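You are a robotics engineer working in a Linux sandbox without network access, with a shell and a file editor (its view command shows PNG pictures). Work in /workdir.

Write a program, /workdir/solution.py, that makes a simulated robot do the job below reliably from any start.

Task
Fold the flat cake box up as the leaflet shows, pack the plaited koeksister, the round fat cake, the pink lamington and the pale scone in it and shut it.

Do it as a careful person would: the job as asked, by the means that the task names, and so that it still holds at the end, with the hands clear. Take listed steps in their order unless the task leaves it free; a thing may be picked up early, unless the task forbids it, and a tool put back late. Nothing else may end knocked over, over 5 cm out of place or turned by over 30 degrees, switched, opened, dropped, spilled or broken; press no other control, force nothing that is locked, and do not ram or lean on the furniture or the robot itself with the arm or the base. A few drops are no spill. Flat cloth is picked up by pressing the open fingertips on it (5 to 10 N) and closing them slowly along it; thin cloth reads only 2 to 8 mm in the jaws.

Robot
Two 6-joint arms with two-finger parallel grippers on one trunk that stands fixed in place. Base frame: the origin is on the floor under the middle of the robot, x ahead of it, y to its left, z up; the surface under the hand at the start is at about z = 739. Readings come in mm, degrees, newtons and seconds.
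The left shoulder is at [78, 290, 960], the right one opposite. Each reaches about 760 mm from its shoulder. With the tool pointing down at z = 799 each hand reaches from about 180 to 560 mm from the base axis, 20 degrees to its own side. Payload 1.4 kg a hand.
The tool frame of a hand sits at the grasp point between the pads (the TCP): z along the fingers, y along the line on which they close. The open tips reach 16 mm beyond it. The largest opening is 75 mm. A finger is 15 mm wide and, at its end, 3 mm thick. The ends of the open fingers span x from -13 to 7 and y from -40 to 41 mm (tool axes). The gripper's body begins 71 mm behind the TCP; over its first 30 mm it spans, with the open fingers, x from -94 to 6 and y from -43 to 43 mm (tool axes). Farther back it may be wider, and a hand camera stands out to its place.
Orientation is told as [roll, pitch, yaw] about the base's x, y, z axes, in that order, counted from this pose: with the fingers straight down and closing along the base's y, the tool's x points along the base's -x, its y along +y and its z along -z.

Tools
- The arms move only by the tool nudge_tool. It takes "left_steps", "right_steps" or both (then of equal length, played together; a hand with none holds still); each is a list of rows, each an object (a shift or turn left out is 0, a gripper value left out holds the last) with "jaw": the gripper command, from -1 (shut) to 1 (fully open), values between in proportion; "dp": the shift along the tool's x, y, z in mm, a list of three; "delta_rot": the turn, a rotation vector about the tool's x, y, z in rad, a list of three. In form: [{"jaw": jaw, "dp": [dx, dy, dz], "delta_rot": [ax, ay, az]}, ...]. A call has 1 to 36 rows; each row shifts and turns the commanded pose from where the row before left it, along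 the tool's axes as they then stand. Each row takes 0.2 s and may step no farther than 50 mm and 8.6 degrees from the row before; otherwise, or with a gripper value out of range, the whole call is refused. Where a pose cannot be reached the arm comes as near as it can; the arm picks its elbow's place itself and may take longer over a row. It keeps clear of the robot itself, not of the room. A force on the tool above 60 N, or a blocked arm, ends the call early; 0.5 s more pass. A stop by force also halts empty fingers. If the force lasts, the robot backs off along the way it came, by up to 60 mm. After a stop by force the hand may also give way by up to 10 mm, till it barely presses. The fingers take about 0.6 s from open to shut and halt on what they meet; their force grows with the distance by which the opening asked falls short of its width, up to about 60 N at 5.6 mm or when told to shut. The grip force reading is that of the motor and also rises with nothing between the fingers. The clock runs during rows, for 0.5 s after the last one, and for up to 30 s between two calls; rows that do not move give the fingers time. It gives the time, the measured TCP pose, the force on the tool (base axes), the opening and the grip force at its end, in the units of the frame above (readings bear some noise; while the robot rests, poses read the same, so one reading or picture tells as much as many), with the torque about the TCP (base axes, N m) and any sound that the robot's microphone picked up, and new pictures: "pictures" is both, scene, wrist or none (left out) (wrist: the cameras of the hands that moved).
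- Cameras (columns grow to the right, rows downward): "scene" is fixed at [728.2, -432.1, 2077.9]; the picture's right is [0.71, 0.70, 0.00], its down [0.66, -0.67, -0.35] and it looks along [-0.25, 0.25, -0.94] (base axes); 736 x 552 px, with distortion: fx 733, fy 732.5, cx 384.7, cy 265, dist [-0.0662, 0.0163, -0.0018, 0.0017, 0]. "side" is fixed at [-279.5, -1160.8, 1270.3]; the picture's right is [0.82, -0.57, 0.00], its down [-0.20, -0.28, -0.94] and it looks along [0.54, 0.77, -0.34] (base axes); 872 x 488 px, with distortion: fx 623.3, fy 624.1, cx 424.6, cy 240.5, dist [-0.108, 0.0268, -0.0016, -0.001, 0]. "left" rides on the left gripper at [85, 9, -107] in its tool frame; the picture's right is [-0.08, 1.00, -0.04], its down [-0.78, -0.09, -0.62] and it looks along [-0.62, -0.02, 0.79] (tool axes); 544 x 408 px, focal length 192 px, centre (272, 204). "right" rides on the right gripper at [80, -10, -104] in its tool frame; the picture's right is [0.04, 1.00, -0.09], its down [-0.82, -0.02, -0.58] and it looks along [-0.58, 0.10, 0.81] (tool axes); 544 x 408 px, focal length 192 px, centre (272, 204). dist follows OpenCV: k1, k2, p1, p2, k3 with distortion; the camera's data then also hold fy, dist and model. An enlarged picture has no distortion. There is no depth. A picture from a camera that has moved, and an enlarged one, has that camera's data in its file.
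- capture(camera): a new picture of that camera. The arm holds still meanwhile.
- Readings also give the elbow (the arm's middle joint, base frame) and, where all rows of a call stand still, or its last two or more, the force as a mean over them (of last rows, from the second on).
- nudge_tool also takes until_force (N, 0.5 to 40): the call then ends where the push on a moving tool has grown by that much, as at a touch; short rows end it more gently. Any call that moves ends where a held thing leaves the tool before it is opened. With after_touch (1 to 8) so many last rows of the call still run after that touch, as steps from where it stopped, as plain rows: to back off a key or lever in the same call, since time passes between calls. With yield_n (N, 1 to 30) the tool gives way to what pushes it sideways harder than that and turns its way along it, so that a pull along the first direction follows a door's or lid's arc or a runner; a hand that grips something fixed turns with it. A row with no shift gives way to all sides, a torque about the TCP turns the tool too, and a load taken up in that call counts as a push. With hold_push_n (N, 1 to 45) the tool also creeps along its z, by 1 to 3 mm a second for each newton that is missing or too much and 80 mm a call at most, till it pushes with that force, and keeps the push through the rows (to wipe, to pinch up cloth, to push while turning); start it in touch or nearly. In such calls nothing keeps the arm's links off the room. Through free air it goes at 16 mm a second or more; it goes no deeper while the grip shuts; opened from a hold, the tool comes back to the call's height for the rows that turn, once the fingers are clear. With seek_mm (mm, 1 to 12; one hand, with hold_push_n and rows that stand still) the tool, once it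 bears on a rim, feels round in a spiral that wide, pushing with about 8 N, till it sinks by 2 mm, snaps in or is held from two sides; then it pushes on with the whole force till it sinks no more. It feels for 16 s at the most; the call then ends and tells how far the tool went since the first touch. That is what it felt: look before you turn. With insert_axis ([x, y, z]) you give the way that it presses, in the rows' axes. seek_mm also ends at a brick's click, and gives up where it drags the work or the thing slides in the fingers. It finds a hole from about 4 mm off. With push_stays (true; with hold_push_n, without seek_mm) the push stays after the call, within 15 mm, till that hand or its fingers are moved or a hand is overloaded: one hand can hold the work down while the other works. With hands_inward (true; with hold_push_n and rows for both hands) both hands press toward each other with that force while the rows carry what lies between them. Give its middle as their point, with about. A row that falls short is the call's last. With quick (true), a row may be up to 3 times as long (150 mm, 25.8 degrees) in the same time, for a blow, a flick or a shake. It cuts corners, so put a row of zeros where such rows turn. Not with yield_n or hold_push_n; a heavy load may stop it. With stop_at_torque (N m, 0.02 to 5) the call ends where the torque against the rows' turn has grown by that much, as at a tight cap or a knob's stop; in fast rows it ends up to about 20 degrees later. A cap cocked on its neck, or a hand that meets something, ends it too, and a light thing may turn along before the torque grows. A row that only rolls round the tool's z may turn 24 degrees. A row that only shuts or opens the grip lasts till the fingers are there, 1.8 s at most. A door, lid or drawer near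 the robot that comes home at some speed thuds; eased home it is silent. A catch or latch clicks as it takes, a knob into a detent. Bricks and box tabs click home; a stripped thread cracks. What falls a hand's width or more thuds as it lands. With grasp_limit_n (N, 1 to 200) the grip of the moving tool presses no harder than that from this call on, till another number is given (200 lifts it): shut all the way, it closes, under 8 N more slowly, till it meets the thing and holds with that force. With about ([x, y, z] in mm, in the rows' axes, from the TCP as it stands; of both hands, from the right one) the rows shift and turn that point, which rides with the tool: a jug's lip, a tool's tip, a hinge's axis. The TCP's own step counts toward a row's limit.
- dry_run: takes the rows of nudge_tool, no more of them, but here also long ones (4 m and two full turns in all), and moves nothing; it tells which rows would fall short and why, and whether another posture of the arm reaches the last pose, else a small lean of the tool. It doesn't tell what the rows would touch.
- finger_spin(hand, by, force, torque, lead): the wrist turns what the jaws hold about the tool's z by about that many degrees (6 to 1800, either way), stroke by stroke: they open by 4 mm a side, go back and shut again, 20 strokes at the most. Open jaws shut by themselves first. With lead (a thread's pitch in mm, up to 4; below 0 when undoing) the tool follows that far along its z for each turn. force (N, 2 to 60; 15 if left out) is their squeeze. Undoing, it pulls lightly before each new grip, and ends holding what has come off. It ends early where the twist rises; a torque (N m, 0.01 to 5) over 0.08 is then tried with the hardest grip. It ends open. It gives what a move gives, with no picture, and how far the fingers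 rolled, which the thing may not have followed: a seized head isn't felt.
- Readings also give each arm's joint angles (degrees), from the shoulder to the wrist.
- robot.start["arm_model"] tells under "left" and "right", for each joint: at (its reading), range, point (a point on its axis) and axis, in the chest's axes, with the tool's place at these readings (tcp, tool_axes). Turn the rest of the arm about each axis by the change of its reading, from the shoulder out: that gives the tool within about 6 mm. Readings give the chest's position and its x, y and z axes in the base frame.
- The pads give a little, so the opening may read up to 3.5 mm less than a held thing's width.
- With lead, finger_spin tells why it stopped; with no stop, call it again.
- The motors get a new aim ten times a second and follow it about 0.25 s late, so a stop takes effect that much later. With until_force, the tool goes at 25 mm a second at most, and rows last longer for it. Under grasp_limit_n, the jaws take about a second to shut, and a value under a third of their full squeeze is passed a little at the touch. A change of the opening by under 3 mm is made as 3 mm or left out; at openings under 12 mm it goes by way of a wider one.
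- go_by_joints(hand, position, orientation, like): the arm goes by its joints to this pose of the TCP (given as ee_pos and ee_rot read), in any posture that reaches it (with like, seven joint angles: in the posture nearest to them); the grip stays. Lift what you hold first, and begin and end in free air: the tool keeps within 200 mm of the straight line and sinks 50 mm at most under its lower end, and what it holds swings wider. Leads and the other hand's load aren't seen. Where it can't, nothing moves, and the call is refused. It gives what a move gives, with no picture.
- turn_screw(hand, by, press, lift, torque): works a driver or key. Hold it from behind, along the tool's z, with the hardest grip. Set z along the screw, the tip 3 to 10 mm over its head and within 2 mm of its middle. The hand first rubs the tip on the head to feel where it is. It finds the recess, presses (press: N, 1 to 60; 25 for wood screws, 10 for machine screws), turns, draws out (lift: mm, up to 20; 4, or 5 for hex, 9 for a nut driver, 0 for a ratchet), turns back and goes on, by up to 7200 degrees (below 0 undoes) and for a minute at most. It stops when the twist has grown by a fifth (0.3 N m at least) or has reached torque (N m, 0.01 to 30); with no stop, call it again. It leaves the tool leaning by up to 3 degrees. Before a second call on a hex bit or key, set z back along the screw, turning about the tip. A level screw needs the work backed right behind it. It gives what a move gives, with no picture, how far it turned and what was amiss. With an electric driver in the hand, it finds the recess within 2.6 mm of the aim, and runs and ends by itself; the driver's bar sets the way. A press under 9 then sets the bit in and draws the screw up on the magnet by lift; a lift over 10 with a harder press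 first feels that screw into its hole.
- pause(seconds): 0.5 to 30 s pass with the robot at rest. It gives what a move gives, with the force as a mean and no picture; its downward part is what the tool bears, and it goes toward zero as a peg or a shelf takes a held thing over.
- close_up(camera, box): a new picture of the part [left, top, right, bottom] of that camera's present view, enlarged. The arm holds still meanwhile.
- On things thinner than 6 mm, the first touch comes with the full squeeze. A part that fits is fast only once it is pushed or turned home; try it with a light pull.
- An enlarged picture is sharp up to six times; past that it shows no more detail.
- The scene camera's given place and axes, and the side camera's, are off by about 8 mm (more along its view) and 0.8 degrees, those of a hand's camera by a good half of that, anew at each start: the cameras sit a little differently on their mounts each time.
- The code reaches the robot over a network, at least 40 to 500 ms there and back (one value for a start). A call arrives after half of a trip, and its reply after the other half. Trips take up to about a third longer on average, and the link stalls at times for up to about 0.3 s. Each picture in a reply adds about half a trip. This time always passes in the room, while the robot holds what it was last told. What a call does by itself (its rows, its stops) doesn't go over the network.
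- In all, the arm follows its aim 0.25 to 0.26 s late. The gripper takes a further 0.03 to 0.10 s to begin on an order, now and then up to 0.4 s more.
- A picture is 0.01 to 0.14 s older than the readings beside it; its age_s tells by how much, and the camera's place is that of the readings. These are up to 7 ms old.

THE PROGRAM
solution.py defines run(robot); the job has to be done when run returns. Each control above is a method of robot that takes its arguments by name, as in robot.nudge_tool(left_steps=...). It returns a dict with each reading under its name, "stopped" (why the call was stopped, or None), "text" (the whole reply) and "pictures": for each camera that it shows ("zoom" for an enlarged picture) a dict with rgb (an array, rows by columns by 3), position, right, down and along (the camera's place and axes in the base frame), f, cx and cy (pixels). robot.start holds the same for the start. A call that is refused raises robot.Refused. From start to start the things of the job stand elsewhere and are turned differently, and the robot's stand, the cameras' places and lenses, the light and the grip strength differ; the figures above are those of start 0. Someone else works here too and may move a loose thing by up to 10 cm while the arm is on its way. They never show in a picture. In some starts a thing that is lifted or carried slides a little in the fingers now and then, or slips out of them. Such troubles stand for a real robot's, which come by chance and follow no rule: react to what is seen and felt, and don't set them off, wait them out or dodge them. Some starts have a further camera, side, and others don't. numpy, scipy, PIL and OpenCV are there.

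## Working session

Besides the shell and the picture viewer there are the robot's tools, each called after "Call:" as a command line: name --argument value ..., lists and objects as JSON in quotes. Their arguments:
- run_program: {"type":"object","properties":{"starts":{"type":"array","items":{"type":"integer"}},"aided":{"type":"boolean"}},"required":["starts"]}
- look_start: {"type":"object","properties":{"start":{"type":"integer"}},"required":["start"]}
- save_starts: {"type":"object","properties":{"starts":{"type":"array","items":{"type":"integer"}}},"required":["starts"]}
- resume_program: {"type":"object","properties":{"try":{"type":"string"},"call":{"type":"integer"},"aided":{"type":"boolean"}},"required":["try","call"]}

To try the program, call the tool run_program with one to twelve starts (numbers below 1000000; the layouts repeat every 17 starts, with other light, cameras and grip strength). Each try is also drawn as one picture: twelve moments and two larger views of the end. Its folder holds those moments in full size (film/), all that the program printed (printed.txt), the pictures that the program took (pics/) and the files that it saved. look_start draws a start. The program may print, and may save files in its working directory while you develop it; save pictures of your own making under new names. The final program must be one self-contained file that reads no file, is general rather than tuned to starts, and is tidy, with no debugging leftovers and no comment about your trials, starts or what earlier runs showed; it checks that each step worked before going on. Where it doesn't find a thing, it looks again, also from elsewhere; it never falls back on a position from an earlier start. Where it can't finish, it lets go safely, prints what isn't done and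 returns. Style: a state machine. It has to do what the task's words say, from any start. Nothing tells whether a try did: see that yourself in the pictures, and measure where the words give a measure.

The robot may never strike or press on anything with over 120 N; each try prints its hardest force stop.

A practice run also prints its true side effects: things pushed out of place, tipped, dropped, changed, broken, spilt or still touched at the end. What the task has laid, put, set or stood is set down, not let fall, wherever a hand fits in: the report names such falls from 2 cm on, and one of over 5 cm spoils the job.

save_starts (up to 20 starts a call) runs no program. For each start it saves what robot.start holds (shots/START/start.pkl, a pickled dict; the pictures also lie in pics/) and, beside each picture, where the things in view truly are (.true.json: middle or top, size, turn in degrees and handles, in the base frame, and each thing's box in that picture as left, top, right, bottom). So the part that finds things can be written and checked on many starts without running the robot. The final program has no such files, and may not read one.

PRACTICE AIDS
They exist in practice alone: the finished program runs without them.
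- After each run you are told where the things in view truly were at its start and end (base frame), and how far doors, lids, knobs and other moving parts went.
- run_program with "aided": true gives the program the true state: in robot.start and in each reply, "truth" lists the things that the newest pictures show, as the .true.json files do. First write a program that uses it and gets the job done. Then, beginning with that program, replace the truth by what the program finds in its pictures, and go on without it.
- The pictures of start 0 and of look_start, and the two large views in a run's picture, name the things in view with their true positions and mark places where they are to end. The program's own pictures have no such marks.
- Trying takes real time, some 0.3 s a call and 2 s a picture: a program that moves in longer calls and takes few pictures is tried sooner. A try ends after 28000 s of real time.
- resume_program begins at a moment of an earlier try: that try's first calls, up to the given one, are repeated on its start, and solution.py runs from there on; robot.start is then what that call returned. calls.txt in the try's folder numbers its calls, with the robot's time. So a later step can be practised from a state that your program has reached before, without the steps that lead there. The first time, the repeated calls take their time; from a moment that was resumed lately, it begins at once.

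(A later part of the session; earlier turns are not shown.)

```bash
cd /workdir; cat dev/k6_cakes.py
```

```text
# ---------------------------------------------------------------- the cakes

# Length, width and height; the lamington may also stand on a narrow face.
CAKE_SIZES = {"round cake": ((48, 48, 26), (54, 54, 29)), "koeksister": ((86, 30, 21),),
              "lamington": ((48, 42, 27), (44, 39, 26), (41, 27, 46), (46, 27, 41))}
# Widths at several heights, both as shares of the whole; the round cakes are the fat cake, a dome, and the scone, a drum.
CAKE_PROFILES = {"round cake": (((0, 0.85), (0.3, 1), (0.6, 0.95), (0.85, 0.7), (1, 0.3)), ((0, 0.95), (0.1, 1), (0.85, 0.97), (1, 0.8))),
                 "lamington": (((0, 1), (0.9, 1), (1, 0.9)),), "koeksister": (((0, 0.7), (0.5, 1), (1, 0.7)),)}
CAKE_SQUARENESS = {"round cake": 2, "lamington": 9, "koeksister": 2.6}
# The seats leave room along the walls for the lid's wings and flap.
CAKE_SEATS = (("round cake", (35, -38, 0)), ("round cake", (-35, -38, 0)), ("lamington", (37, 25, 0)), ("koeksister", (-30, 21, -45)))
PAD = np.array([-4.0, 0.0, 8.0])
SOFT_GRIP = 1.5


class Cake(namedtuple("Cake", "kind pose size")):
    """A cake's frame lies under its middle, with x along its length."""

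    @property
    def width(self):
        """What it may measure between the jaws."""
        return self.size[0] - 1 if self.kind == "lamington" else max(self.size[1], 51 * (self.kind == "round cake"))

    @property
    def standing(self):
        return self.size[2] > self.size[1]

    def surface(self, profile=0):
        around = np.array([heading(angle)[:2] for angle in range(0, 360, 15)])
        around = around / np.linalg.norm(around, CAKE_SQUARENESS[self.kind], axis=1, keepdims=True) / 2
        rings = [lifted(around * width, z) for z, width in CAKE_PROFILES[self.kind][profile]]
        return apply(self.pose, np.concatenate(rings) * self.size)

    def silhouette(self, view, profile):
        """Points along the edge that the cake shows in a picture."""
        surface = self.surface(profile)
        rim = surface[cv2.convexHull(view.project(surface).astype(np.float32), returnPoints=False).ravel()]
        return np.concatenate([np.linspace(a, b, int(np.linalg.norm(a - b) / 3) + 1, False) for a, b in zip(rim, np.roll(rim, 1, 0))])

    def block(self):
        return Block(shifted(self.pose, self.size[2] / 2 * Z), np.multiply(self.size, (0.44, 0.44, 0.5) if self.kind == "round cake" else 0.5))


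def hull(points):
    return cv2.convexHull(points[:, :2].astype(np.float32))[:, 0]


def cake_colour(rgb, palette, pink, among, count):
    """From 0 to 1, by how much each pixel is pinker, or else redder, than card; so many among the given pixels show cake."""
    red, blue = np.moveaxis(rgb[..., ::2] + 6 - (rgb[..., 1:2] + 6) * np.exp(palette.card), -1, 0)
    excess = (red + 0.6 * pink * blue) * (pink == (chroma(rgb)[..., 1] > palette.card[1] + 0.15))
    full = max([4.0, 0.12 * np.median(rgb[rgb[..., 1] > 0, 1]), *np.sort(excess[among])[-count:][:1]])
    return np.clip((excess / full - 0.15) / 0.35, 0, 1).astype(np.float32)


def find_cakes(view, kinds, floor, low, high, blocks):
    """Those of the cakes that show between two corners of the table, beside the blocks."""
    plan, eye = Plan(view, floor + 14, low, high, 1.5), view.pose[:3, 3]
    free = plan.shown.astype(np.uint8)
    for block in blocks:
        corners = cast(apply(block.pose, list(itertools.product((-1, 1), repeat=3)) * (block.half + 1)), eye, floor + 14)
        cv2.fillPoly(free, [cv2.convexHull(((corners - plan.points[0, 0]) / plan.cell)[:, 1::-1].round().astype(np.int32))], 0)

    def match(kind, outline, angles):
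        shown = colours[kind == "lamington"]
        return plan.match(shown * free, (1 - shown) * free, [hull(outline)], angles, (30, 7))[::-1]

    def refit(cake):
        """How well a cake's outline fits as it would show from the eye, the cake where it fits best, and that outline."""
        outline = cast(cake.surface(), eye, floor + 14) - cake.pose[:3, 3]
        score, where = match(cake.kind, outline, [0])
        return score, cake._replace(pose=pose(cake.pose[:3, :3], (*where[:2, 3], floor))), hull(1.06 * outline + where[:3, 3])

    cakes, kinds = [], list(kinds)
    angles = {kind: range(0, 180, 180 if kind == "round cake" else 5) for kind in kinds}
    while kinds:
        colours = [cake_colour(plan.rgb, view.palette, pink, free > 0, 400) for pink in (False, True)]
        _, where, kind = max(((*match(kind, Cake(kind, pose(), CAKE_SIZES[kind][0]).surface(), angles[kind]), kind)
                              for kind in set(kinds)), key=lambda found: found[0])
        score, cake, outline = max((refit(Cake(kind, pose(turn(Z, angle), (*where[:2, 3], floor)), size))
                                    for size in CAKE_SIZES[kind] for angle in angles[kind]), key=lambda found: found[0])
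        log('  ',kind[0],np.r_[cake.pose[:2,3],cake.size[2]].round().astype(int),score*10)
        if score < 0.42:
            break
        kinds.remove(kind)
        free[within(outline, plan.points.reshape(-1, 3)).reshape(free.shape)] = 0
        cakes.append(cake)
    return cakes


def cake_shift(view, cake, blocks):
    """How far from its supposed place a cake shows, as far as the blocks don't hide it, or None where it isn't close by.

    The scone's pale sides have the colour of card, so on the tray that colour may tell the outline better."""
    rims = [cake.silhouette(view, profile) for profile in range(len(CAKE_PROFILES[cake.kind]))]
    middle = cake.block().pose[:3, 3]
    near = cv2.fillPoly(np.zeros(view.rgb.shape[:2], np.uint8), [view.project(1.5 * rims[0] - middle / 2).astype(np.int32)], 1) > 0
    rgb = cv2.GaussianBlur(view.rgb, (0, 0), 1.0)
    colours = [cake_colour(rgb, view.palette, cake.kind == "lamington", near, near.sum() // 7)]
    colours += [np.maximum(colours[0], view.palette.is_card(chroma(rgb)))] * (cake.kind == "round cake")
    shown = [np.array([block_gap(beads(view.pose[:3, 3], point, 0, 3)[:-4], blocks) > 4 for point in rim]) for rim in rims]
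    if shown[0].mean() < 0.5:
        return np.zeros(3)

    def contrast(shift, k):
        inner, outer = (view.project(middle + shift + np.multiply.outer(scales, rims[k][shown[k]] - middle))
                        for scales in ((0.6, 0.8, 0.92), (1.08, 1.2)))
        return max(view.sample(inner, colour).mean() - view.sample(outer, colour).mean() for colour in colours) + 0.05 * k

    score, *best = max((contrast((x, y, 0), k), x, y, 0)
                       for x, y in itertools.product(range(-18, 19, 2), repeat=2) for k in range(len(rims)))
    log('  shift',best,score*10)
    return np.array(best) if score > 0.35 and np.linalg.norm(best) < 15 else None


def tray_seats(tray, z):
    """Places along the tray on which the left hand may lay a cake, the nearest first."""
    ways = sorted((apply(tray, along * X) - ARM_FOOT["left"] for along in range(-100, 101, 40)), key=np.linalg.norm)
    return [pose(turn(Z, bearing(way) + angle), (*(ARM_FOOT["left"] + way)[:2], z + TRAY_FLOOR))
            for way, angle in itertools.product(ways, (90, 20, -20))]


class Packer:
    """The moves that pack cakes."""

    def __init__(self, rig, room):
        self.rig, self.room = rig, room
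        self.missed = []

    def worth(self, arm, steps, without=()):
        """How well the arm can take these steps, its fingers keeping clear of cakes and walls too; below 0 it can't."""
        ease = self.room.ease(arm, steps, without)
        if ease < 0:
            return -np.inf
        fingers = hand_balls(steps[0].opening, arm.mount)[:2 * len(FINGER_BALLS)]
        room = block_gap(np.c_[apply(steps[0].pose, fingers[:, :3]), fingers[:, 3]], self.room.blocks(("tray", "bottom", *without)))
        return 10 + min(ease, 10) + 2 * min(room, 5)

    @staticmethod
    def aloft(arm, hold):
        """Where the arm lifts a cake to from a hold, high enough to pass over the box's walls."""
        return Step(shifted(hold.pose, 70 * Z + 12 * unit((ARM_FOOT[arm.side] - hold.pose[:3, 3]) * (1, 1, 0))))

    def holds(self, arm, cake, spare, pitches=(5, 15, 25, 34)):
        """For each pitch and roll of the hand, the worth of its best hold on a cake, and that hold."""
        along, home = bearing(cake.pose[:, 0]), bearing(ARM_FOOT[arm.side] - cake.pose[:3, 3])
        backs = {"round cake": home + np.arange(-60, 61, 20), "koeksister": along + np.array([0, 180]),
                 "lamington": along + np.arange(90, 450, 180 if cake.standing else 90)}[cake.kind]
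        best = {}
        rolls = (-22, -11, 0, 11, 22) if cake.kind == "lamington" else (-12, -6, 0, 6, 12)
        for pitch, roll, back in itertools.product(pitches, rolls, backs):
            opening = min(FULL_OPENING, cake.width + spare + abs(roll) / 4)
            T = placed(attitude(back, pitch, roll), cake.pose[:3, 3] + 0.45 * cake.size[2] * Z, PAD)
            raised = max(0, cake.pose[2, 3] + 1.5 - apply(T, tip_corners(opening))[:, 2].min())
            step = above(Step(T, opening), raised)
            stretch = max(0, 56 - arm.joints(step)[0][2])
            worth = (self.worth(arm, [step, above(step, 50), self.aloft(arm, step)])
                     - abs(roll) / 4 - abs(pitch - 20) / 10 - stretch / 3 - raised / 4)
            if stretch < 14 and worth > best.get((pitch, roll), (0, None))[0]:
                best[pitch, roll] = (worth, step)
        return best

    def plan(self, arm, cake, seat):
        """The holds in which the arm takes a cake and sets it down on a seat, or None. A standing cake is tipped over on the way."""
        surface = cake._replace(pose=seat).surface()
        if block_gap(np.c_[surface, np.full(len(surface), 25 * cake.standing)], self.room.blocks(("tray", *PANELS))) < -5:
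            return None
        takes = self.holds(arm, cake, 20)
        puts = takes and self.holds(arm, cake._replace(pose=seat), *((20, (-28, -16)) if cake.standing else (9,)))
        pairs = [(takes[a][0] + puts[b][0] - tilt / 2, takes[a][1], above(puts[b][1], cake.size[0] / 3 * sind(tilt) + 3 * cake.standing))
                 for a, b in itertools.product(takes, puts)
                 for tilt in [np.hypot(*np.subtract(a, b) - (65 * cake.standing, 0))] if tilt < 23]
        log('plan',cake.kind,len(takes),len(puts),max([p[0] for p in pairs],default=0.0))
        return max(pairs, key=lambda pair: pair[0])[1:] if pairs else None

    def carry(self, arm, cake, take, put):
        """Look at a cake again from just above it, take it softly, and set it down; if that fails, put it back.

        Where the hand's camera keeps missing a cake that the scene camera keeps showing at one place, the latter counts."""
        self.room.go(arm, above(take, 45), rest=1, grasp_limit_n=FULL_GRIP)
        shift = cake_shift(self.rig.look(arm.side), cake, self.room.blocks(("tray", "bottom")))
        if shift is not None:
            take = Step(shifted(take.pose, 0.6 * shift), take.opening)
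        elif sum(gap(cake.pose, place)[0] < 5 for place in self.missed) < 2:
            self.missed.append(cake.pose)
            raise Trouble("the %s isn't where it was" % cake.kind)
        self.rig.move(arm, [above(take, 25), take], 12)
        sink = abs(take.pose[2, 1]) * (take.opening - cake.width - 6) / 2
        self.rig.move(arm, [above(take, -sink)._replace(opening=cake.width + 11)], 2)
        self.grip_softly(arm, cake)
        try:
            self.rig.move(arm, [above(take, 4), above(take, 12), above(take, 50), self.aloft(arm, take)], 10, 0)
            self.bring(arm, cake, put)
        except Trouble:
            if not arm.opening:
                self.check_hold(arm, cake)
                self.rig.move(arm, [self.aloft(arm, min(take, put, key=lambda hold: gap(arm.pose, hold.pose)[0]))], 10)
                self.bring(arm, cake, take)
            raise

    @staticmethod
    def check_hold(arm, cake):
        if arm.width < cake.width / 2:
            raise Trouble("the %s isn't in the fingers" % cake.kind)

    def grip_softly(self, arm, cake):
        """Shut the jaws on a cake with a force that doesn't dent it; where they barely hold it, shut them anew."""
        for again in (0, 7, 8):
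            if again:
                self.rig.move(arm, [], opening=arm.width + again, rest=3)
            self.rig.move(arm, [], opening=0, rest=14, grasp_limit_n=SOFT_GRIP)
            if arm.grip > 0.85 * SOFT_GRIP:
                break
        self.check_hold(arm, cake)

    def bring(self, arm, cake, hold):
        """Take a lifted cake to a place, and set it down there."""
        self.check_hold(arm, cake)
        self.room.go(arm, self.aloft(arm, hold), 24)
        self.check_hold(arm, cake)
        self.rig.move(arm, [above(hold, 50), above(hold, 12), hold], 10, 0)
        self.rig.move(arm, [hold] * 4 + [above(hold, 50), self.aloft(arm, hold)], 12, min(FULL_OPENING, arm.width + 13))

    def shift_tray(self, arm, to):
        """Take the tray by its rim and slide it to a pose."""
        tray = self.room.fixtures["tray"]
        ways = []
        for point, normal in zip(*outline_samples(rectangle(2 * tray.half[:2] - 12), 38)):
            for back, pitch, roll, opening in itertools.product((90, -90), (0, 15, 30), (-20, -10, 0, 10, 20), (24, 44)):
                T = placed(attitude(bearing(normal) + back, pitch, roll), (*point, TRAY_FLOOR + pitch / 12))
                way = [Step(blend(tray.pose, to, s) @ T, opening) for s in (0, 0.5, 1)]
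                lever = cross(apply(tray.pose, T[:3, 3]) - tray.pose[:3, 3], unit(to[:3, 3] - tray.pose[:3, 3]))[2]
                worth = self.worth(arm, way[::2] + [above(step, 45) for step in way[::2]])
                ways.append((worth - abs(lever) / 12 - pitch / 8 + opening * (0.15 - abs(roll) / 100), way))
        worth, way = max(ways, key=lambda pair: pair[0])
        log('tray',worth,way[0].pose[:3,3],way[0].pose[:3,2]*10)
        if worth < -10:
            raise Trouble("the %s hand can't get at the tray" % arm.side)
        self.room.go(arm, above(way[0], 45), grasp_limit_n=FULL_GRIP)
        self.rig.move(arm, [way[0], way[0]._replace(force=-1.5 * Z)], 12)
        self.rig.move(arm, [], opening=0, rest=5, grasp_limit_n=20)
        if arm.width < 1.5:
            raise Trouble("the tray's rim isn't in the fingers")
        self.rig.move(arm, way[1:], 8, 0, rest=2)
        self.rig.move(arm, [Step(arm.pose)], opening=0)
        self.rig.move(arm, [Step(arm.pose)] * 3 + [above(Step(arm.pose), 45)], 12, 24)
        self.room.fixtures["tray"] = tray._replace(pose=to)
```

```bash
cd /workdir; cat dev/k7_job.py
```

```text
# ---------------------------------------------------------------- the job

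FOLDING_PLACE, PACKING_PLACE = (412.0, -240.0, 0.0), (402.0, -135.0, -2.0)
# Where a hand can't get at a crease, the box is slid to these changes of its place in turn.
PLACE_CHANGES = ((0, 0, 0), (12, 0, 3), (-14, 0, 0), (25, -35, 0), (-10, 35, -3))
# For each state: how many turns it may take, and what isn't done if the job ends there.
STATES = {"look_over": (4, "finding the box, the tray and the leaflet"), "learn_right": (5, "sighting the right arm"),
          "learn_left": (5, "sighting the left arm"), "fold_sides": (32, "standing the sides up"),
          "fold_ears": (18, "turning the ears in"), "fold_front": (32, "locking the front wall"),
          "fold_wings": (26, "folding the lid's wings"), "raise_back": (14, "folding the flap and raising the back wall"),
          "pack": (20, "packing the cakes"), "put_tray_back": (6, "putting the tray back"), "shut": (7, "shutting the lid"),
          "check_lid": (10, "seating the lid")}


class Job:
    """The state machine. Each state is a method that does one step, checks it, and gives the next state."""

    def __init__(self, robot):
        self.rig = Rig(robot)
        self.left, self.right = self.rig.left, self.rig.right
        self.box = Box(shifted(slid(FOLDING_PLACE), TABLE_Z * Z))
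        self.folds = self.box.folds
        self.room = Room(self.rig, self.box)
        self.hands, self.packer = Hands(self.rig, self.room, self.box), Packer(self.rig, self.room)
        self.corner = self.tray_home = None
        self.places, self.slides, self.misses, self.carried = {}, 0, 0, 0

    def work(self):
        """Go through the states; after trouble, let go, look again and take the same state anew."""
        state, turns, troubles = self.look_over, Counter(), 0
        while state and turns[state] < STATES[state.__name__][0] and troubles < 5:
            turns[state] += 1
            state, troubles = self.take_turn(state, troubles)
        with contextlib.suppress(Trouble):
            self.let_go()
            self.stand_aside(self.box.points())
        if state:
            undone = list(STATES.values())[list(STATES).index(state.__name__):]
            print("Not done:", "; ".join(what for _, what in undone))
        else:
            print("The box is folded, packed and shut.")

    def take_turn(self, state, troubles):
        """Gives the next state, and how many turns in a row have ended in trouble."""
        try:
            if troubles:
                self.let_go()
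                if self.left.sightings:
                    self.see_box()
            following = state()
        except Trouble as trouble:
            print("Trouble in %s: %s" % (STATES[state.__name__][1], trouble))
            log('TROUBLE',trouble)
            self.misses += isinstance(trouble, OutOfReach)
            return state, troubles + 1
        if following != state:
            self.misses = 0
        return following, 0

    def let_go(self):
        for arm in (self.left, self.right):
            self.room.let_go(arm)
            self.rig.settle(arm)

    # ---- looking

    def stand_aside(self, points, arms=None):
        for arm in arms or (self.right, self.left):
            step = self.room.lookout(arm, points)
            if np.abs(arm.aim_at(step) - arm.aim).max() > 8:
                self.room.go(arm, step, grasp_limit_n=FULL_GRIP)

    def see_blank(self):
        """Find the flat blank anew; tells whether it lies as it was thought to."""
        self.stand_aside(self.box.points())
        view = self.rig.look("scene", self.box.points(110))
        camera = fit_camera_to_blank(view, inv(search_blank(view, self.box.pose[2, 3])[0]) @ view.pose, level=True)
        if camera is None:
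            raise Trouble("the flat box isn't to be seen")
        before, self.box.pose = self.box.pose, view.pose @ inv(camera)
        log('blank',self.box.pose[:3,3],bearing(self.box.pose[:,0]))
        return np.less(gap(before, self.box.pose), (1.5, 0.5)).all()

    def see_box(self, arms=None):
        """See where the box is and how it is folded; where it isn't found, or not all of it, look again."""
        arms, margin = arms or (self.right, self.left), 40
        for _ in range(4):
            self.stand_aside(self.box.points(margin - 40), arms)
            views = [self.rig.look(name, self.box.points(margin)) for name in ("scene", *(arm.side for arm in arms))]
            before, found = self.box.points(), track(self.box, views)
            if found and margin == 40 and np.abs(self.box.points() - before).max() < 50:
                return
            margin = 40 if found else 200
        raise Trouble("the box isn't to be seen")

    def see_cakes(self):
        """Find the tray and the cakes anew; where the scene camera misses a cake, the hands' cameras look too."""
        z, fixtures = self.box.pose[2, 3], self.room.fixtures
        around = np.concatenate([apply(fixtures["tray"].pose, lifted(outline_samples(rectangle(TRAY_SIZE + more), 50)[0], 20))
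                                 for more in (-90, 0, 200)] + [apply(self.box.pose, lifted(outline_samples(rectangle(140), 30)[0], 20))])
        self.stand_aside(around)
        cakes, kinds = [], [kind for kind, _ in CAKE_SEATS]
        for name in ("scene", *SIDES):
            view = self.rig.look(name, around + 60 * unit(around - around.mean(0)))
            if name == "scene":
                fixtures["tray"] = find_tray(view, self.corner, fixtures["tray"])
            blocks = self.room.blocks(("bottom", "tray", "wall", *range(len(CAKE_SEATS)))) + [cake.block() for cake in cakes]
            for cake in find_cakes(view, kinds, z + CARD, around.min(0) - 100, around.max(0) + 100, blocks):
                cakes.append(cake)
                kinds.remove(cake.kind)
            if not kinds:
                break
        else:
            raise Trouble("the %s isn't to be seen" % kinds[0])
        for k, cake in enumerate(cakes):
            on_tray = (np.abs(apply(inv(fixtures["tray"].pose), cake.pose[:3, 3])) < fixtures["tray"].half).all()
            cake.pose[2, 3] = z + (TRAY_FLOOR if on_tray else CARD)
            fixtures[k] = cake.block()
        return cakes

    # ---- states

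    def look_over(self):
        self.stand_aside(np.array(list(itertools.product(range(270, 700, 70), range(-560, 400, 80), [TABLE_Z]))))
        scene, whole = self.rig.cameras["scene"], self.rig.look("scene")
        self.box.pose = search_blank(whole, TABLE_Z)[0]
        view = self.rig.look("scene", self.box.points(45))
        camera = fit_camera_to_blank(view, inv(self.box.pose) @ view.pose)
        if camera is None:
            raise Trouble("the flat box isn't to be seen")
        seen = view.pose @ inv(camera)
        self.box.pose = pose(turn(Z, bearing(seen[:, 0])), (*seen[:2, 3], (2 * TABLE_Z + seen[2, 3]) / 3))
        whole.pose = scene.pose = self.box.pose @ camera
        whole.palette = scene.palette = Palette.of_blank(view, camera)
        self.corner, self.room.fixtures = find_fixtures(whole, self.box.pose[2, 3])
        return self.learn_right

    def learn(self, arm, count):
        """Have an arm see the blank from so many places; what it saw while the blank was moved doesn't count."""
        kept = list(arm.sightings)
        survey(self.room, arm, np.r_[FOLDING_PLACE[:2], self.box.pose[2, 3]], count - len(kept))
        if not self.see_blank():
            arm.sightings = kept
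            fit_arm(arm)
        return len(arm.sightings) >= 0.7 * count

    def learn_right(self):
        return self.learn_left if self.learn(self.right, 12) else self.learn_right

    def learn_left(self):
        return self.fold_sides if self.learn(self.left, 10) else self.learn_left

    def put_in_place(self, liked):
        """Slide the box to a place near the liked one, if it has a wall to be held by or is hard to get at; tells whether it was slid."""
        walls = [name for name in WALLS if self.folds[name] > 53]
        wanted = tuple(np.add(liked, PLACE_CHANGES[self.misses % len(PLACE_CHANGES)]))
        cramped = self.misses and wanted not in self.places
        if wanted not in self.places:
            pried = (-137, 0) if liked == FOLDING_PLACE else (-124.5, -220)
            self.places = {wanted: Place(self.box, self.room.fixtures, self.corner,
                                         np.r_[apply(self.right.foot, (*wanted[:2], TABLE_Z))[:2], wanted[2]], pried)}
        place = self.places[wanted]
        astray = not place.suits(self.box.pose) if walls else place.overhangs(self.box.pose)
        self.slides = self.slides + 1 if (cramped or astray) and self.slides < 2 else 0
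        if not self.slides:
            return False
        log('place',place.pose[:3,3],bearing(place.pose[:,0]))
        if walls:
            first_that_works(walls + ["front"] * bool(self.folds["lid"] > 25), lambda name: self.hands.slide(self.right, name, place.pose))
        else:
            self.hands.drag(self.right, place.pose)
        self.see_box()
        return True

    def stand_up(self, names):
        """Take the panel that is furthest on one step toward standing upright; tells whether all stand."""
        def step(name):
            if self.folds[name] < 53:
                self.hands.pry(self.right, name)
            else:
                self.hands.flatten(self.right, name, 170, 6)

        names = sorted((name for name in names if self.folds[name] < 90), key=lambda name: -round(self.folds[name] / 10))
        if names:
            first_that_works(names, step)
            self.see_box()
        return not names

    def fold_sides(self):
        done = not self.put_in_place(FOLDING_PLACE) and self.stand_up(WALLS)
        return self.fold_ears if done else self.fold_sides

    def fold_ears(self):
        ears = [name for name in EARS if self.folds[name] < 83]
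        if not ears:
            return self.fold_front
        if not self.put_in_place(FOLDING_PLACE):
            self.hands.swing_ear(self.right, ears[0], 158, 6)
            self.see_box()
        return self.fold_ears

    def fold_front(self):
        self.box.locked = self.rig.clicks > 0 and self.folds["front"] > 80 and self.folds["top"] + self.folds["inner"] > 165
        if self.box.locked:
            return self.fold_wings
        if self.put_in_place(FOLDING_PLACE if self.folds["front"] < 42 else PACKING_PLACE):
            return self.fold_front
        if self.folds["front"] < 8 and self.hands.slope("top") < 24:
            self.hands.pry(self.right, "top", 88)
        elif self.folds["front"] < 8 and self.hands.slope("top") < 62:
            self.hands.crease_inner(self.right)
        elif self.folds["front"] < 42:
            self.hands.pry(self.right, "front")
        else:
            self.hands.roll_in(self.left, self.right, lambda: self.see_box([self.right]))
        self.see_box()
        return self.fold_front

    def fold_wings(self):
        done = not self.put_in_place(PACKING_PLACE) and self.stand_up(WINGS)
        return self.raise_back if done else self.fold_wings

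    def raise_back(self):
        if self.folds["back"] > 18:
            return self.pack
        if self.put_in_place(PACKING_PLACE):
            return self.raise_back
        if self.folds["flap"] < 38:
            self.hands.pry(self.right, "flap", 100)
        else:
            out = self.hands.pin(self.left, (-10, 20), itertools.product((150, 180), (20, 28, 36)))
            self.hands.raise_lid(self.right)
            self.rig.move(self.left, out, 15)
        self.see_box()
        return self.raise_back

    def is_seated(self, cake, seat):
        """Whether a cake lies on a seat; unless several were already put right, also out of the way of the wings and the flap."""
        x, y, _ = apply(inv(self.box.pose), cake.surface()).T
        return gap(cake.pose, seat)[0] < 20 and not cake.standing and (np.abs(x).max() < 73 and y.max() < 65 or self.carried > 6)

    def pack(self):
        loose = dict(enumerate(self.see_cakes()))
        tray, seats = self.room.fixtures["tray"].pose, []
        for kind, place in CAKE_SEATS:
            seat = self.box.pose @ shifted(slid(place), CARD * Z)
            on_it = [k for k, cake in loose.items() if cake.kind == kind and self.is_seated(cake, seat)]
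            if on_it:
                del loose[on_it[0]]
            else:
                seats.append((kind, seat))
        strays = [k for k, cake in loose.items() if (np.abs(apply(inv(self.box.pose), cake.pose[:3, 3])) < EAR_Y).all()]
        moves = [(k, seat) for (kind, seat), k in itertools.product(seats, loose) if loose[k].kind == kind and not loose[k].standing]
        moves += [(k, seat) for k in loose if loose[k].standing for seat in tray_seats(tray, self.box.pose[2, 3])]
        if moves:
            self.room.go(self.right, self.room.lookout(self.right, self.box.points(), LOOKOUT_BEARINGS["right"][:3]))
        for arm, (k, seat) in itertools.product((self.left, self.right), sorted(moves, key=lambda move: move[0] not in strays)):
            block = self.room.fixtures.pop(k)
            holds = self.packer.plan(arm, loose[k], seat)
            if holds:
                self.carried += 1
                self.packer.carry(arm, loose[k], *holds)
                self.see_box()
                return self.pack
            self.room.fixtures[k] = block
        if len(strays) == len(loose) and not (self.tray_home is None and any(cake.standing for cake in loose.values())):
            return self.put_tray_back
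        self.tray_home = tray if self.tray_home is None else self.tray_home
        self.packer.shift_tray(self.left, shifted(tray, 70 * unit((ARM_FOOT["left"] - tray[:3, 3]) * (1, 1, 0))))
        return self.pack

    def put_tray_back(self):
        tray = self.room.fixtures["tray"].pose
        if self.tray_home is not None:
            home = min((self.tray_home, self.tray_home @ slid((0, 0, 180))), key=lambda T: gap(T, tray)[1])
            if np.greater(gap(tray, home), (20, 10)).any():
                self.packer.shift_tray(self.left, home)
                self.see_cakes()
                return self.put_tray_back
        self.see_box()
        return self.shut

    def shut(self):
        if self.put_in_place(PACKING_PLACE):
            return self.shut
        hands, left, right = self.hands, self.left, self.right
        out = hands.pin_front(left)
        stance = hands.lower_lid(right)
        self.rig.move(left, out, 12)
        self.see_box([left])
        stance.frame = hands.crease_frame("back")
        out = hands.tuck_flap(left, np.clip(stance.place(right, OUTER)[0], -2, 12))
        try:
            hands.roll_lid(right, stance, (74, 79, 82))
        finally:
            self.rig.guide(left, out, 60)
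        hands.press_home(right, stance, 82)
        self.see_box()
        return self.check_lid

    def check_lid(self):
        """The lid springs open unless its wings and flap are inside the box."""
        slope = 180 - self.folds["back"] - self.folds["lid"]
        if slope > 18:
            return self.shut
        if slope > 3 or self.folds["back"] < 84:
            self.hands.press_again(self.right)
            self.see_box()
            return self.check_lid
        return None


def first_that_works(names, step):
    """Take the step for the first of the names at which the hand can get."""
    for name in names[:-1]:
        try:
            return step(name)
        except OutOfReach:
            continue
    return step(names[-1])
```

```bash
cd /workdir; cat dev/k3_motion.py
```

```text
# ---------------------------------------------------------------- moving the arms

SIDES = ("left", "right")
TIP = np.array([0.5, 0.0, 16.0])
SHUT, FULL_OPENING, FULL_GRIP = 3.0, 75.0, 200
JOINT_GIVE = np.degrees(1 / np.array([80.0, 80.0, 80.0, 12.0, 12.0, 11.0]))
JOINT_PLAY = np.array([0.1, 0.37, 0.25, 0.25, 0.27, 0.2])
LOOKOUT_BEARINGS = {"left": (-40, -20, 0), "right": (-100, -75, -50, -25, 0, 25)}
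LINK_BALLS = 23
PLATFORM_CORNER = np.array([168.0, 873.0])
ERROR_MEAN = np.r_[np.zeros(6), 0.05, 0.04, 0.45, 0.6, 0, 0, 0, 0, -0.8, 0, np.zeros(6)]
ERROR_SPREAD = np.r_[0.3, 0.7, 0.7, 2, 2, 3, 0.03, 0.03, 0.15, 0.3, 15, 15, 10, 0.4, 0.7, 1.5, 3, 3, 3, 0.35, 0.35, 0.35]

# A place on a hand's way: its true pose, its opening (None: as before), and the force with which a part of it pushes.
Step = namedtuple("Step", "pose opening force part", defaults=(None, (0, 0, 0), TIP))
Block = namedtuple("Block", "pose half")


class Trouble(Exception):
    """A step did not work out."""


class OutOfReach(Trouble):
    """A step wasn't begun, as the arm can't take it."""


class GaveWay(Trouble):
    """A move was given up, as it was ended early time and again."""


def attitude(back, pitch=0.0, roll=0.0):
    """Tool axes with the camera side toward the bearing back; pitch swings the tips away from that side."""
    return turn(Z, back + 180) @ TOOL_DOWN @ turn(X, roll) @ turn(Y, -pitch)


def placed(R, point, part=TIP):
    """The tool pose that puts this part of the hand at the point."""
    return pose(R, np.asarray(point, float) - R @ part)


def withdrawn(step, distance):
    return Step(shifted(step.pose, -distance * step.pose[:3, 2]), step.opening)


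def above(step, height):
    return Step(shifted(step.pose, height * Z), step.opening)


def block_gap(balls, blocks):
    if not blocks:
        return np.inf
    poses, halves = map(np.array, zip(*blocks))
    over = np.abs((balls[None, :, :3] - poses[:, None, :3, 3]) @ poses[:, :3, :3]) - halves[:, None]
    return (np.linalg.norm(np.maximum(over, 0), axis=2) + np.minimum(over.max(2), 0) - balls[:, 3]).min()


def hidden(eye, balls, points):
    """Which of the points the balls hide from the eye."""
    rays, middles = unit(points - eye), balls[:, :3] - eye
    along = rays @ middles.T
    return ((along > balls[:, 3]) & ((middles ** 2).sum(1) - along ** 2 < balls[:, 3] ** 2)).any(1)


class Arm:
    """One arm: what it reads, what it was last told, and how its readings differ from the truth."""

    def __init__(self, side, reply):
        self.side = side
        self.note(reply)
        self.opening = FULL_OPENING
        self.play, self.droop = JOINT_PLAY, np.zeros(6)
        self.halt()
        self.sure = True
        self.told_mount = inv(self.reading) @ View(reply["pictures"][side]).pose
        self.sightings, self.tips = [], []
        self.set_errors(np.zeros(len(ERROR_SPREAD)))

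    def set_errors(self, errors):
        """Joint offsets, sag of the joints, and misplacement of the arm's foot and of its camera."""
        self.errors = errors
        values = ERROR_MEAN + errors * ERROR_SPREAD
        self.offsets, self.sag = values[:6], np.r_[0, values[6:10], 0]
        self.foot = pose(p=ARM_FOOT[self.side]) @ small_pose(values[10:16]) @ pose(p=-ARM_FOOT[self.side])
        self.mount = self.told_mount @ small_pose(values[16:22])

    def note(self, reply):
        R = Rotation.from_euler("xyz", reply[self.side + "_ee_rot"], degrees=True).as_matrix() @ TOOL_DOWN
        self.reading = pose(R, reply[self.side + "_ee_pos"])
        self.q = inverse(self.side, self.reading)[0]
        self.force = np.array(reply[self.side + "_wrist_force"], float)
        self.width, self.grip = reply[self.side + "_width"], reply[self.side + "_grasp_force"]

    def halt(self):
        """After a stop, the motors aim at where they are."""
        self.command, self.aim, self.lead = self.reading, self.q, np.zeros(6)

    def true(self, q, load=0.0):
        """The true pose of the tool at these joint readings."""
        return self.foot @ forward(self.side, q + self.offsets + self.sag * (weight_torques(self.side, q) - load))[0]

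    @property
    def pose(self):
        return self.true(self.q, (self.aim - self.q) / JOINT_GIVE)

    def joints(self, step):
        """The joint readings to aim at for a step, and their least distance from a limit."""
        true = inv(self.foot) @ step.pose
        q, margin = inverse(self.side, true)
        aim = free = q - self.offsets - self.sag * weight_torques(self.side, q)
        if np.any(step.force):
            _, points, axes = forward(self.side, q)
            aim = free + (JOINT_GIVE + self.sag) * (np.cross(axes, apply(true, step.part) - points) @ step.force) / 1000
        spare = min((np.minimum(aim, free) - JOINT_LOW).min(), (JOINT_HIGH - np.maximum(aim, free)).min())
        return np.clip(aim, JOINT_LOW, JOINT_HIGH), spare if margin > -6 else min(spare, margin)

    def aim_at(self, step):
        if self.joints(Step(step.pose))[1] < -5:
            raise Trouble("the %s arm can't reach %s" % (self.side, step.pose[:3, 3].round()))
        return self.joints(step)[0]

    def row(self, aim, opening):
        """The row that takes the joints to aim, leading each by what its friction holds back."""
        self.lead = np.clip(self.lead + 1.5 * (aim - self.aim), self.droop - self.play, self.droop + self.play)
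        command = forward(self.side, aim + self.lead)[0]
        step = inv(self.command) @ command
        self.command, self.aim, self.opening = command, aim, opening
        return {"dp": step[:3, 3].tolist(), "delta_rot": log_rot(step[:3, :3]).tolist(),
                "jaw": float(np.clip(2 * opening / FULL_OPENING - 1, -1, 1))}

    def balls(self, q, opening):
        true = q + self.offsets + self.sag * weight_torques(self.side, q)
        balls = arm_balls(self.side, true, hand_balls(opening, self.mount))
        return np.c_[apply(self.foot, balls[:, :3]), balls[:, 3]]

    def body_gap(self, balls):
        """How far the arm keeps from the plate that it stands on, and its hand from its upper link."""
        over = apply(inv(self.foot), balls[:-8, :3])[:, ::2] - PLATFORM_CORNER
        return min((np.linalg.norm(np.maximum(over, 0), axis=1) + np.minimum(over.max(1), 0) - balls[:-8, 3]).min(),
                   2 * ball_gap(balls[:-LINK_BALLS], balls[-8:]))


class Rig:
    """Both arms and the cameras."""

    def __init__(self, robot):
        self.robot = robot
        self.reply, self.clicks = robot.start, 0
        self.arms = {side: Arm(side, robot.start) for side in SIDES}
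        self.left, self.right = self.arms["left"], self.arms["right"]
        self.cameras = {name: View(robot.start["pictures"][name]) for name in ("scene", *SIDES)}

    def other(self, arm):
        return self.left if arm is self.right else self.right

    def call(self, tool, **arguments):
        try:
            reply = getattr(self.robot, tool)(**arguments)
        except self.robot.Refused as refusal:
            log('REFUSED',refusal)
            raise Trouble("%s was refused: %s" % (tool, refusal)) from refusal
        self.clicks += sum(line.count("click") for line in reply["text"].splitlines() if line.startswith("heard"))
        if "left_ee_pos" in reply:
            self.reply = reply
            for arm in self.arms.values():
                arm.note(reply)
        return reply

    def play(self, arm, stops, speed, rest=0, tries=4, **options):
        """Take an arm through stops (six joints and the opening), at no more than speed mm a row.

        What gives way between the jaws ends a call early; both arms then go on from where they were."""
        path = [np.r_[arm.aim, arm.opening]]
        for stop in stops:
            fine = np.linspace(path[-1], stop, 9)
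            poses = [forward(arm.side, q)[0] for q in fine]
            costs = np.cumsum([0] + [max(np.divide(gap(a, b), (speed, min(7.2, speed / 2)))) + 1e-6
                                     for a, b in zip(poses, poses[1:])])
            shares = np.interp(np.linspace(0, costs[-1], int(costs[-1]) + 2)[1:], costs, np.linspace(0, 1, 9))
            path += list(fine[0] + shares[:, None] * (stop - fine[0]))
        path = path[1:] + path[-1:] * rest
        other = self.other(arm)
        other_stop = np.r_[other.aim, other.opening]
        for first in range(0, len(path), 36):
            rows = [arm.row(stop[:6], stop[6]) for stop in path[first:first + 36]]
            reply = self.call("nudge_tool", **{arm.side + "_steps": rows}, **options)
            if reply["stopped"]:
                for halted in (arm, other):
                    halted.halt()
                    self.settle(halted)
                gave_way = re.search(r"row (\d+).*left the tool", reply["stopped"])
                if not gave_way:
                    raise Trouble(reply["stopped"])
                self.play(other, [other_stop], 20)
                if not tries:
                    raise GaveWay("what the jaws hold keeps giving way")
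                return self.play(arm, path[first + int(gave_way[1]) - 1:], speed, tries=tries - 1, **options)
            if "out of reach" in reply["text"]:
                self.settle(arm)
                raise Trouble("the %s arm fell short" % arm.side)

    def move(self, arm, steps, speed=25.0, opening=None, rest=0, **options):
        """Take a hand through steps along straight lines; an opening given here holds from the start and for all."""
        if opening is not None:
            arm.opening = opening
        elif steps and (steps[0].opening or 0) > arm.width:
            arm.opening = arm.width
        stops = [np.r_[arm.aim, arm.opening]]
        for step in steps:
            a, b = forward(arm.side, stops[-1])[0], forward(arm.side, arm.aim_at(step))[0]
            count = int(max(np.divide(gap(a, b), (0.97 * speed, 0.97 * min(7.2, speed / 2))))) + 1
            goal = step.opening if opening is None and step.opening is not None else stops[-1][6]
            stops += [np.r_[inverse(arm.side, blend(a, b, s))[0], stops[-1][6] + s * (goal - stops[-1][6])]
                      for s in np.arange(1, count + 1) / count]
        self.play(arm, stops[1:] or stops, speed, rest, **options)

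    def guide(self, arm, steps, strain=30.0, **options):
        """Take a hand through steps against a light load, making up each time for how far it has stayed behind."""
        boost = arm.aim - arm.q
        for step in steps:
            goal = arm.aim_at(step)
            self.play(arm, [np.r_[goal + boost, arm.opening if step.opening is None else step.opening]], 12, **options)
            boost += 0.8 * (goal - arm.q)
            log('  strain',gap(forward(arm.side, arm.aim)[0], arm.reading)[0],'lag',gap(forward(arm.side, goal)[0], arm.reading)[0])
            if gap(forward(arm.side, goal + boost)[0], arm.reading)[0] > strain:
                self.play(arm, [np.r_[arm.q, arm.opening]], 12)
                raise Trouble("something holds the %s hand back" % arm.side)

    def settle(self, arm):
        """After a call that was cut short, the motors may aim elsewhere than was thought; have them aim at where the hand is."""
        here, q, arm.sure = arm.reading, arm.q, False
        place = {key: list(self.reply[arm.side + name]) for key, name in
                 (("position", "_ee_pos"), ("orientation", "_ee_rot"), ("like", "_joint angles"))}
        with contextlib.suppress(Trouble):
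            self.call("go_by_joints", hand=arm.side, **place)
            arm.command, arm.aim, arm.lead, arm.sure = here, q, np.zeros(6), True

    def wait(self, seconds):
        self.call("pause", seconds=seconds)

    def look(self, name, points=None):
        """A new picture from a camera, enlarged to the part that shows these points."""
        camera = self.cameras[name]
        if name in SIDES:
            camera.pose = self.arms[name].pose @ self.arms[name].mount
        if points is None:
            picture = self.call("capture", camera=name)["pictures"][name]
        else:
            size = np.array(camera.rgb.shape[1::-1])
            pixels = np.clip(camera.project(points), 0, size)
            half = size / 2 * max(0.15, (np.ptp(pixels, axis=0) / size).max())
            middle = np.clip((pixels.min(0) + pixels.max(0)) / 2, half, size - half)
            part = np.r_[middle - half, middle + half].round().astype(int).tolist()
            picture = self.call("close_up", camera=name, box=part)["pictures"]["zoom"]
        view = View(picture, camera.palette)
        view.pose = camera.pose
        return view


class Room:
    """What the arms must keep clear of, and the ways round it."""

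    MARGIN = 22.0

    def __init__(self, rig, box):
        self.rig, self.box = rig, box
        self.fixtures = {}
        self.random = np.random.default_rng(0)

    def blocks(self, without=()):
        return [block for name, block in {**self.fixtures, **self.box.blocks()}.items() if name not in without]

    def gauge(self, arm, opening, without=()):
        """A function that tells how far the arm, at given joints, is from everything but the named panels."""
        other = self.rig.other(arm)
        neighbour = other.balls(other.q, other.width)
        neighbour = neighbour[(neighbour[:, 3] > 6) | (np.arange(len(neighbour)) % 4 == 0)]
        blocks = self.blocks(without)

        def clearance(q):
            balls = arm.balls(q, opening)
            return min(block_gap(balls, blocks), (balls[:, 2] - balls[:, 3]).min() - self.box.pose[2, 3],
                       ball_gap(balls, neighbour) - 10, arm.body_gap(balls) - 5)
        return clearance

    def detours(self, arm, start, goal):
        """Lists of joint stops between start and goal, the plainest first; the wrist keeps off the first joint's axis."""
        def raised(q, height, back=0):
            T = forward(arm.side, q)[0]
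            return inverse(arm.side, shifted(T, height * Z - back * T[:3, 2] * (1, 1, 0)))[0]

        yield []
        for height in (35, 70, 120, 190):
            yield [raised((start + goal) / 2, height)]
            yield [raised(start, height)]
            yield [raised(goal, height)]
            yield [raised(start, height), raised(goal, height)]
            yield [raised(goal, 0, height)]
            yield [raised(goal, height, height), raised(goal, 0, height)]
        for _ in range(150):
            stops = [raised(q, self.random.uniform(0, 200)) + self.random.normal(0, (15, 15, 15, 25, 25, 20)) for q in (start, goal)]
            if all((forward(arm.side, q)[1][4] - ARM_FOOT[arm.side]) @ heading(q[0]) > 90 for q in stops):
                yield stops

    def route(self, arm, goal, opening):
        """Joint stops that lead to the goal; the margin tapers off toward ends that are close to something.

        Early on the way, the jaws may still be as they are now."""
        def clearance(q, early):
            return min(gauge(q) for gauge in gauges[:1 + early])

        gauges = [self.gauge(arm, opening)] + [self.gauge(arm, arm.width)] * bool(abs(arm.width - opening) > 8)
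        ends = np.array([clearance(arm.aim, True), clearance(goal, False)])
        best = (-np.inf, None)
        for vias in self.detours(arm, arm.aim, goal):
            stops = np.array([arm.aim, *(np.clip(q, JOINT_LOW + 2, JOINT_HIGH - 2) for q in vias), goal])
            lengths = np.cumsum([0, *np.linalg.norm(np.diff(stops, axis=0) * (6, 4, 5, 3, 3, 2), axis=1)])
            worst = np.inf
            for s in self.random.permutation(np.arange(8, lengths[-1], 16)):
                need = min(self.MARGIN, *(ends - 3 + 0.15 * np.maximum(np.array([s, lengths[-1] - s]) - 40, 0)))
                worst = min(worst, clearance(np.array([np.interp(s, lengths, joint) for joint in stops.T]), s < 180) - need)
                if worst <= best[0]:
                    break
            if worst > best[0]:
                best = (worst, stops[1:])
            if worst >= 0:
                break
        if best[0] < -10:
            raise Trouble("the %s arm finds no free way" % arm.side)
        return best[1]

    def go(self, arm, step, speed=42.0, **options):
        """Take a hand through free air to a step, slowing down at the end."""
        opening = arm.opening if step.opening is None else step.opening
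        *stops, goal = self.route(arm, arm.aim_at(step), opening or arm.width)
        back = [arm.aim, *stops][-1] - goal
        stops += [goal + back * min(0.5, degrees / (np.abs(back).max() + 1e-9)) for degrees in (3, 1, 0)]
        arm.opening = opening
        self.rig.play(arm, [np.r_[q, opening] for q in stops], speed, **options)
        if not arm.sure:
            arm.halt()
            self.rig.settle(arm)
            self.rig.move(arm, [step])

    def let_go(self, arm):
        """Stop pushing, open the jaws as far as the fixtures allow, and draw the hand back from whatever it is at."""
        if self.gauge(arm, arm.width)(arm.q) < 12:
            here = Step(arm.pose)
            way = [here] * 4 + [withdrawn(here, 35), above(withdrawn(here, 35), 35)]
            roomy = block_gap(arm.balls(arm.q, FULL_OPENING), list(self.fixtures.values())) > 5
            self.rig.move(arm, [step for step in way if arm.joints(step)[1] > -5], 15,
                          FULL_OPENING if roomy else min(FULL_OPENING, arm.width + 15))

    def ease(self, arm, steps, without=()):
        """How comfortably the arm can take these steps; below 0 it can't. The fingers may touch anything."""
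        plans = [arm.joints(step) for step in steps]
        ease = min(margin for _, margin in plans)
        if ease < 0:
            return ease - 100
        other = self.rig.other(arm)
        neighbour = other.balls(other.q, other.width)
        blocks = self.blocks(without)
        raised = [block for block in blocks if block.pose[2, 3] > self.box.pose[2, 3] + 2 * CARD]
        for step, (aim, _) in zip(steps, plans):
            balls, asked = (arm.balls(q, step.opening or 0) for q in (arm.joints(Step(step.pose))[0], aim))
            fingers, body = np.split(balls, [2 * len(FINGER_BALLS)])
            ease = min(ease, max(0.5, 8 + block_gap(fingers, raised)))
            ease = min(ease, arm.body_gap(balls) - 6, arm.body_gap(asked) - 6, ball_gap(balls, neighbour) - 12,
                       ball_gap(asked[-LINK_BALLS:], neighbour[-LINK_BALLS:]) - 35,
                       2 * block_gap(body, blocks) - 4, 2 * ((body[:, 2] - body[:, 3]).min() - self.box.pose[2, 3]) - 10)
        return ease

    def lookout(self, arm, points, bearings=None):
        """A step to wait at, where the arm hides few of the points from the scene camera and its own camera shows many."""
        camera, eye = self.rig.cameras[arm.side], self.rig.cameras["scene"].pose[:3, 3]
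        choices = []
        for towards, out, z, swing, pitch in itertools.product(bearings or LOOKOUT_BEARINGS[arm.side], (170, 240), (935, 1010),
                                                               (-70, -35, 0, 35, 70), (5, 30)):
            T = placed(attitude(towards + 180 + swing, pitch), ARM_FOOT[arm.side] * (1, 1, 0) + out * heading(towards) + z * Z)
            step = Step(arm.foot @ T, FULL_OPENING)
            q, margin = arm.joints(step)
            if margin > 5:
                balls, lens = arm.balls(q, FULL_OPENING), step.pose @ arm.mount
                seen = camera.shows(camera.project(points, lens), 12) & ~hidden(lens[:3, 3], balls + (0, 0, 0, 2), points)
                choices.append((seen.mean() - 4 * hidden(eye, balls + (0, 0, 0, 15), points).mean()
                                - np.linalg.norm(lens[:3, 3] - points.mean(0)) / 1000 - np.abs(q - arm.aim).max() / 500, step))
        for _, step in sorted(choices, key=lambda choice: -choice[0]):
            if self.gauge(arm, FULL_OPENING)(arm.joints(step)[0]) > 30:
                return step
        raise Trouble("the %s arm has no room to stand aside" % arm.side)
```

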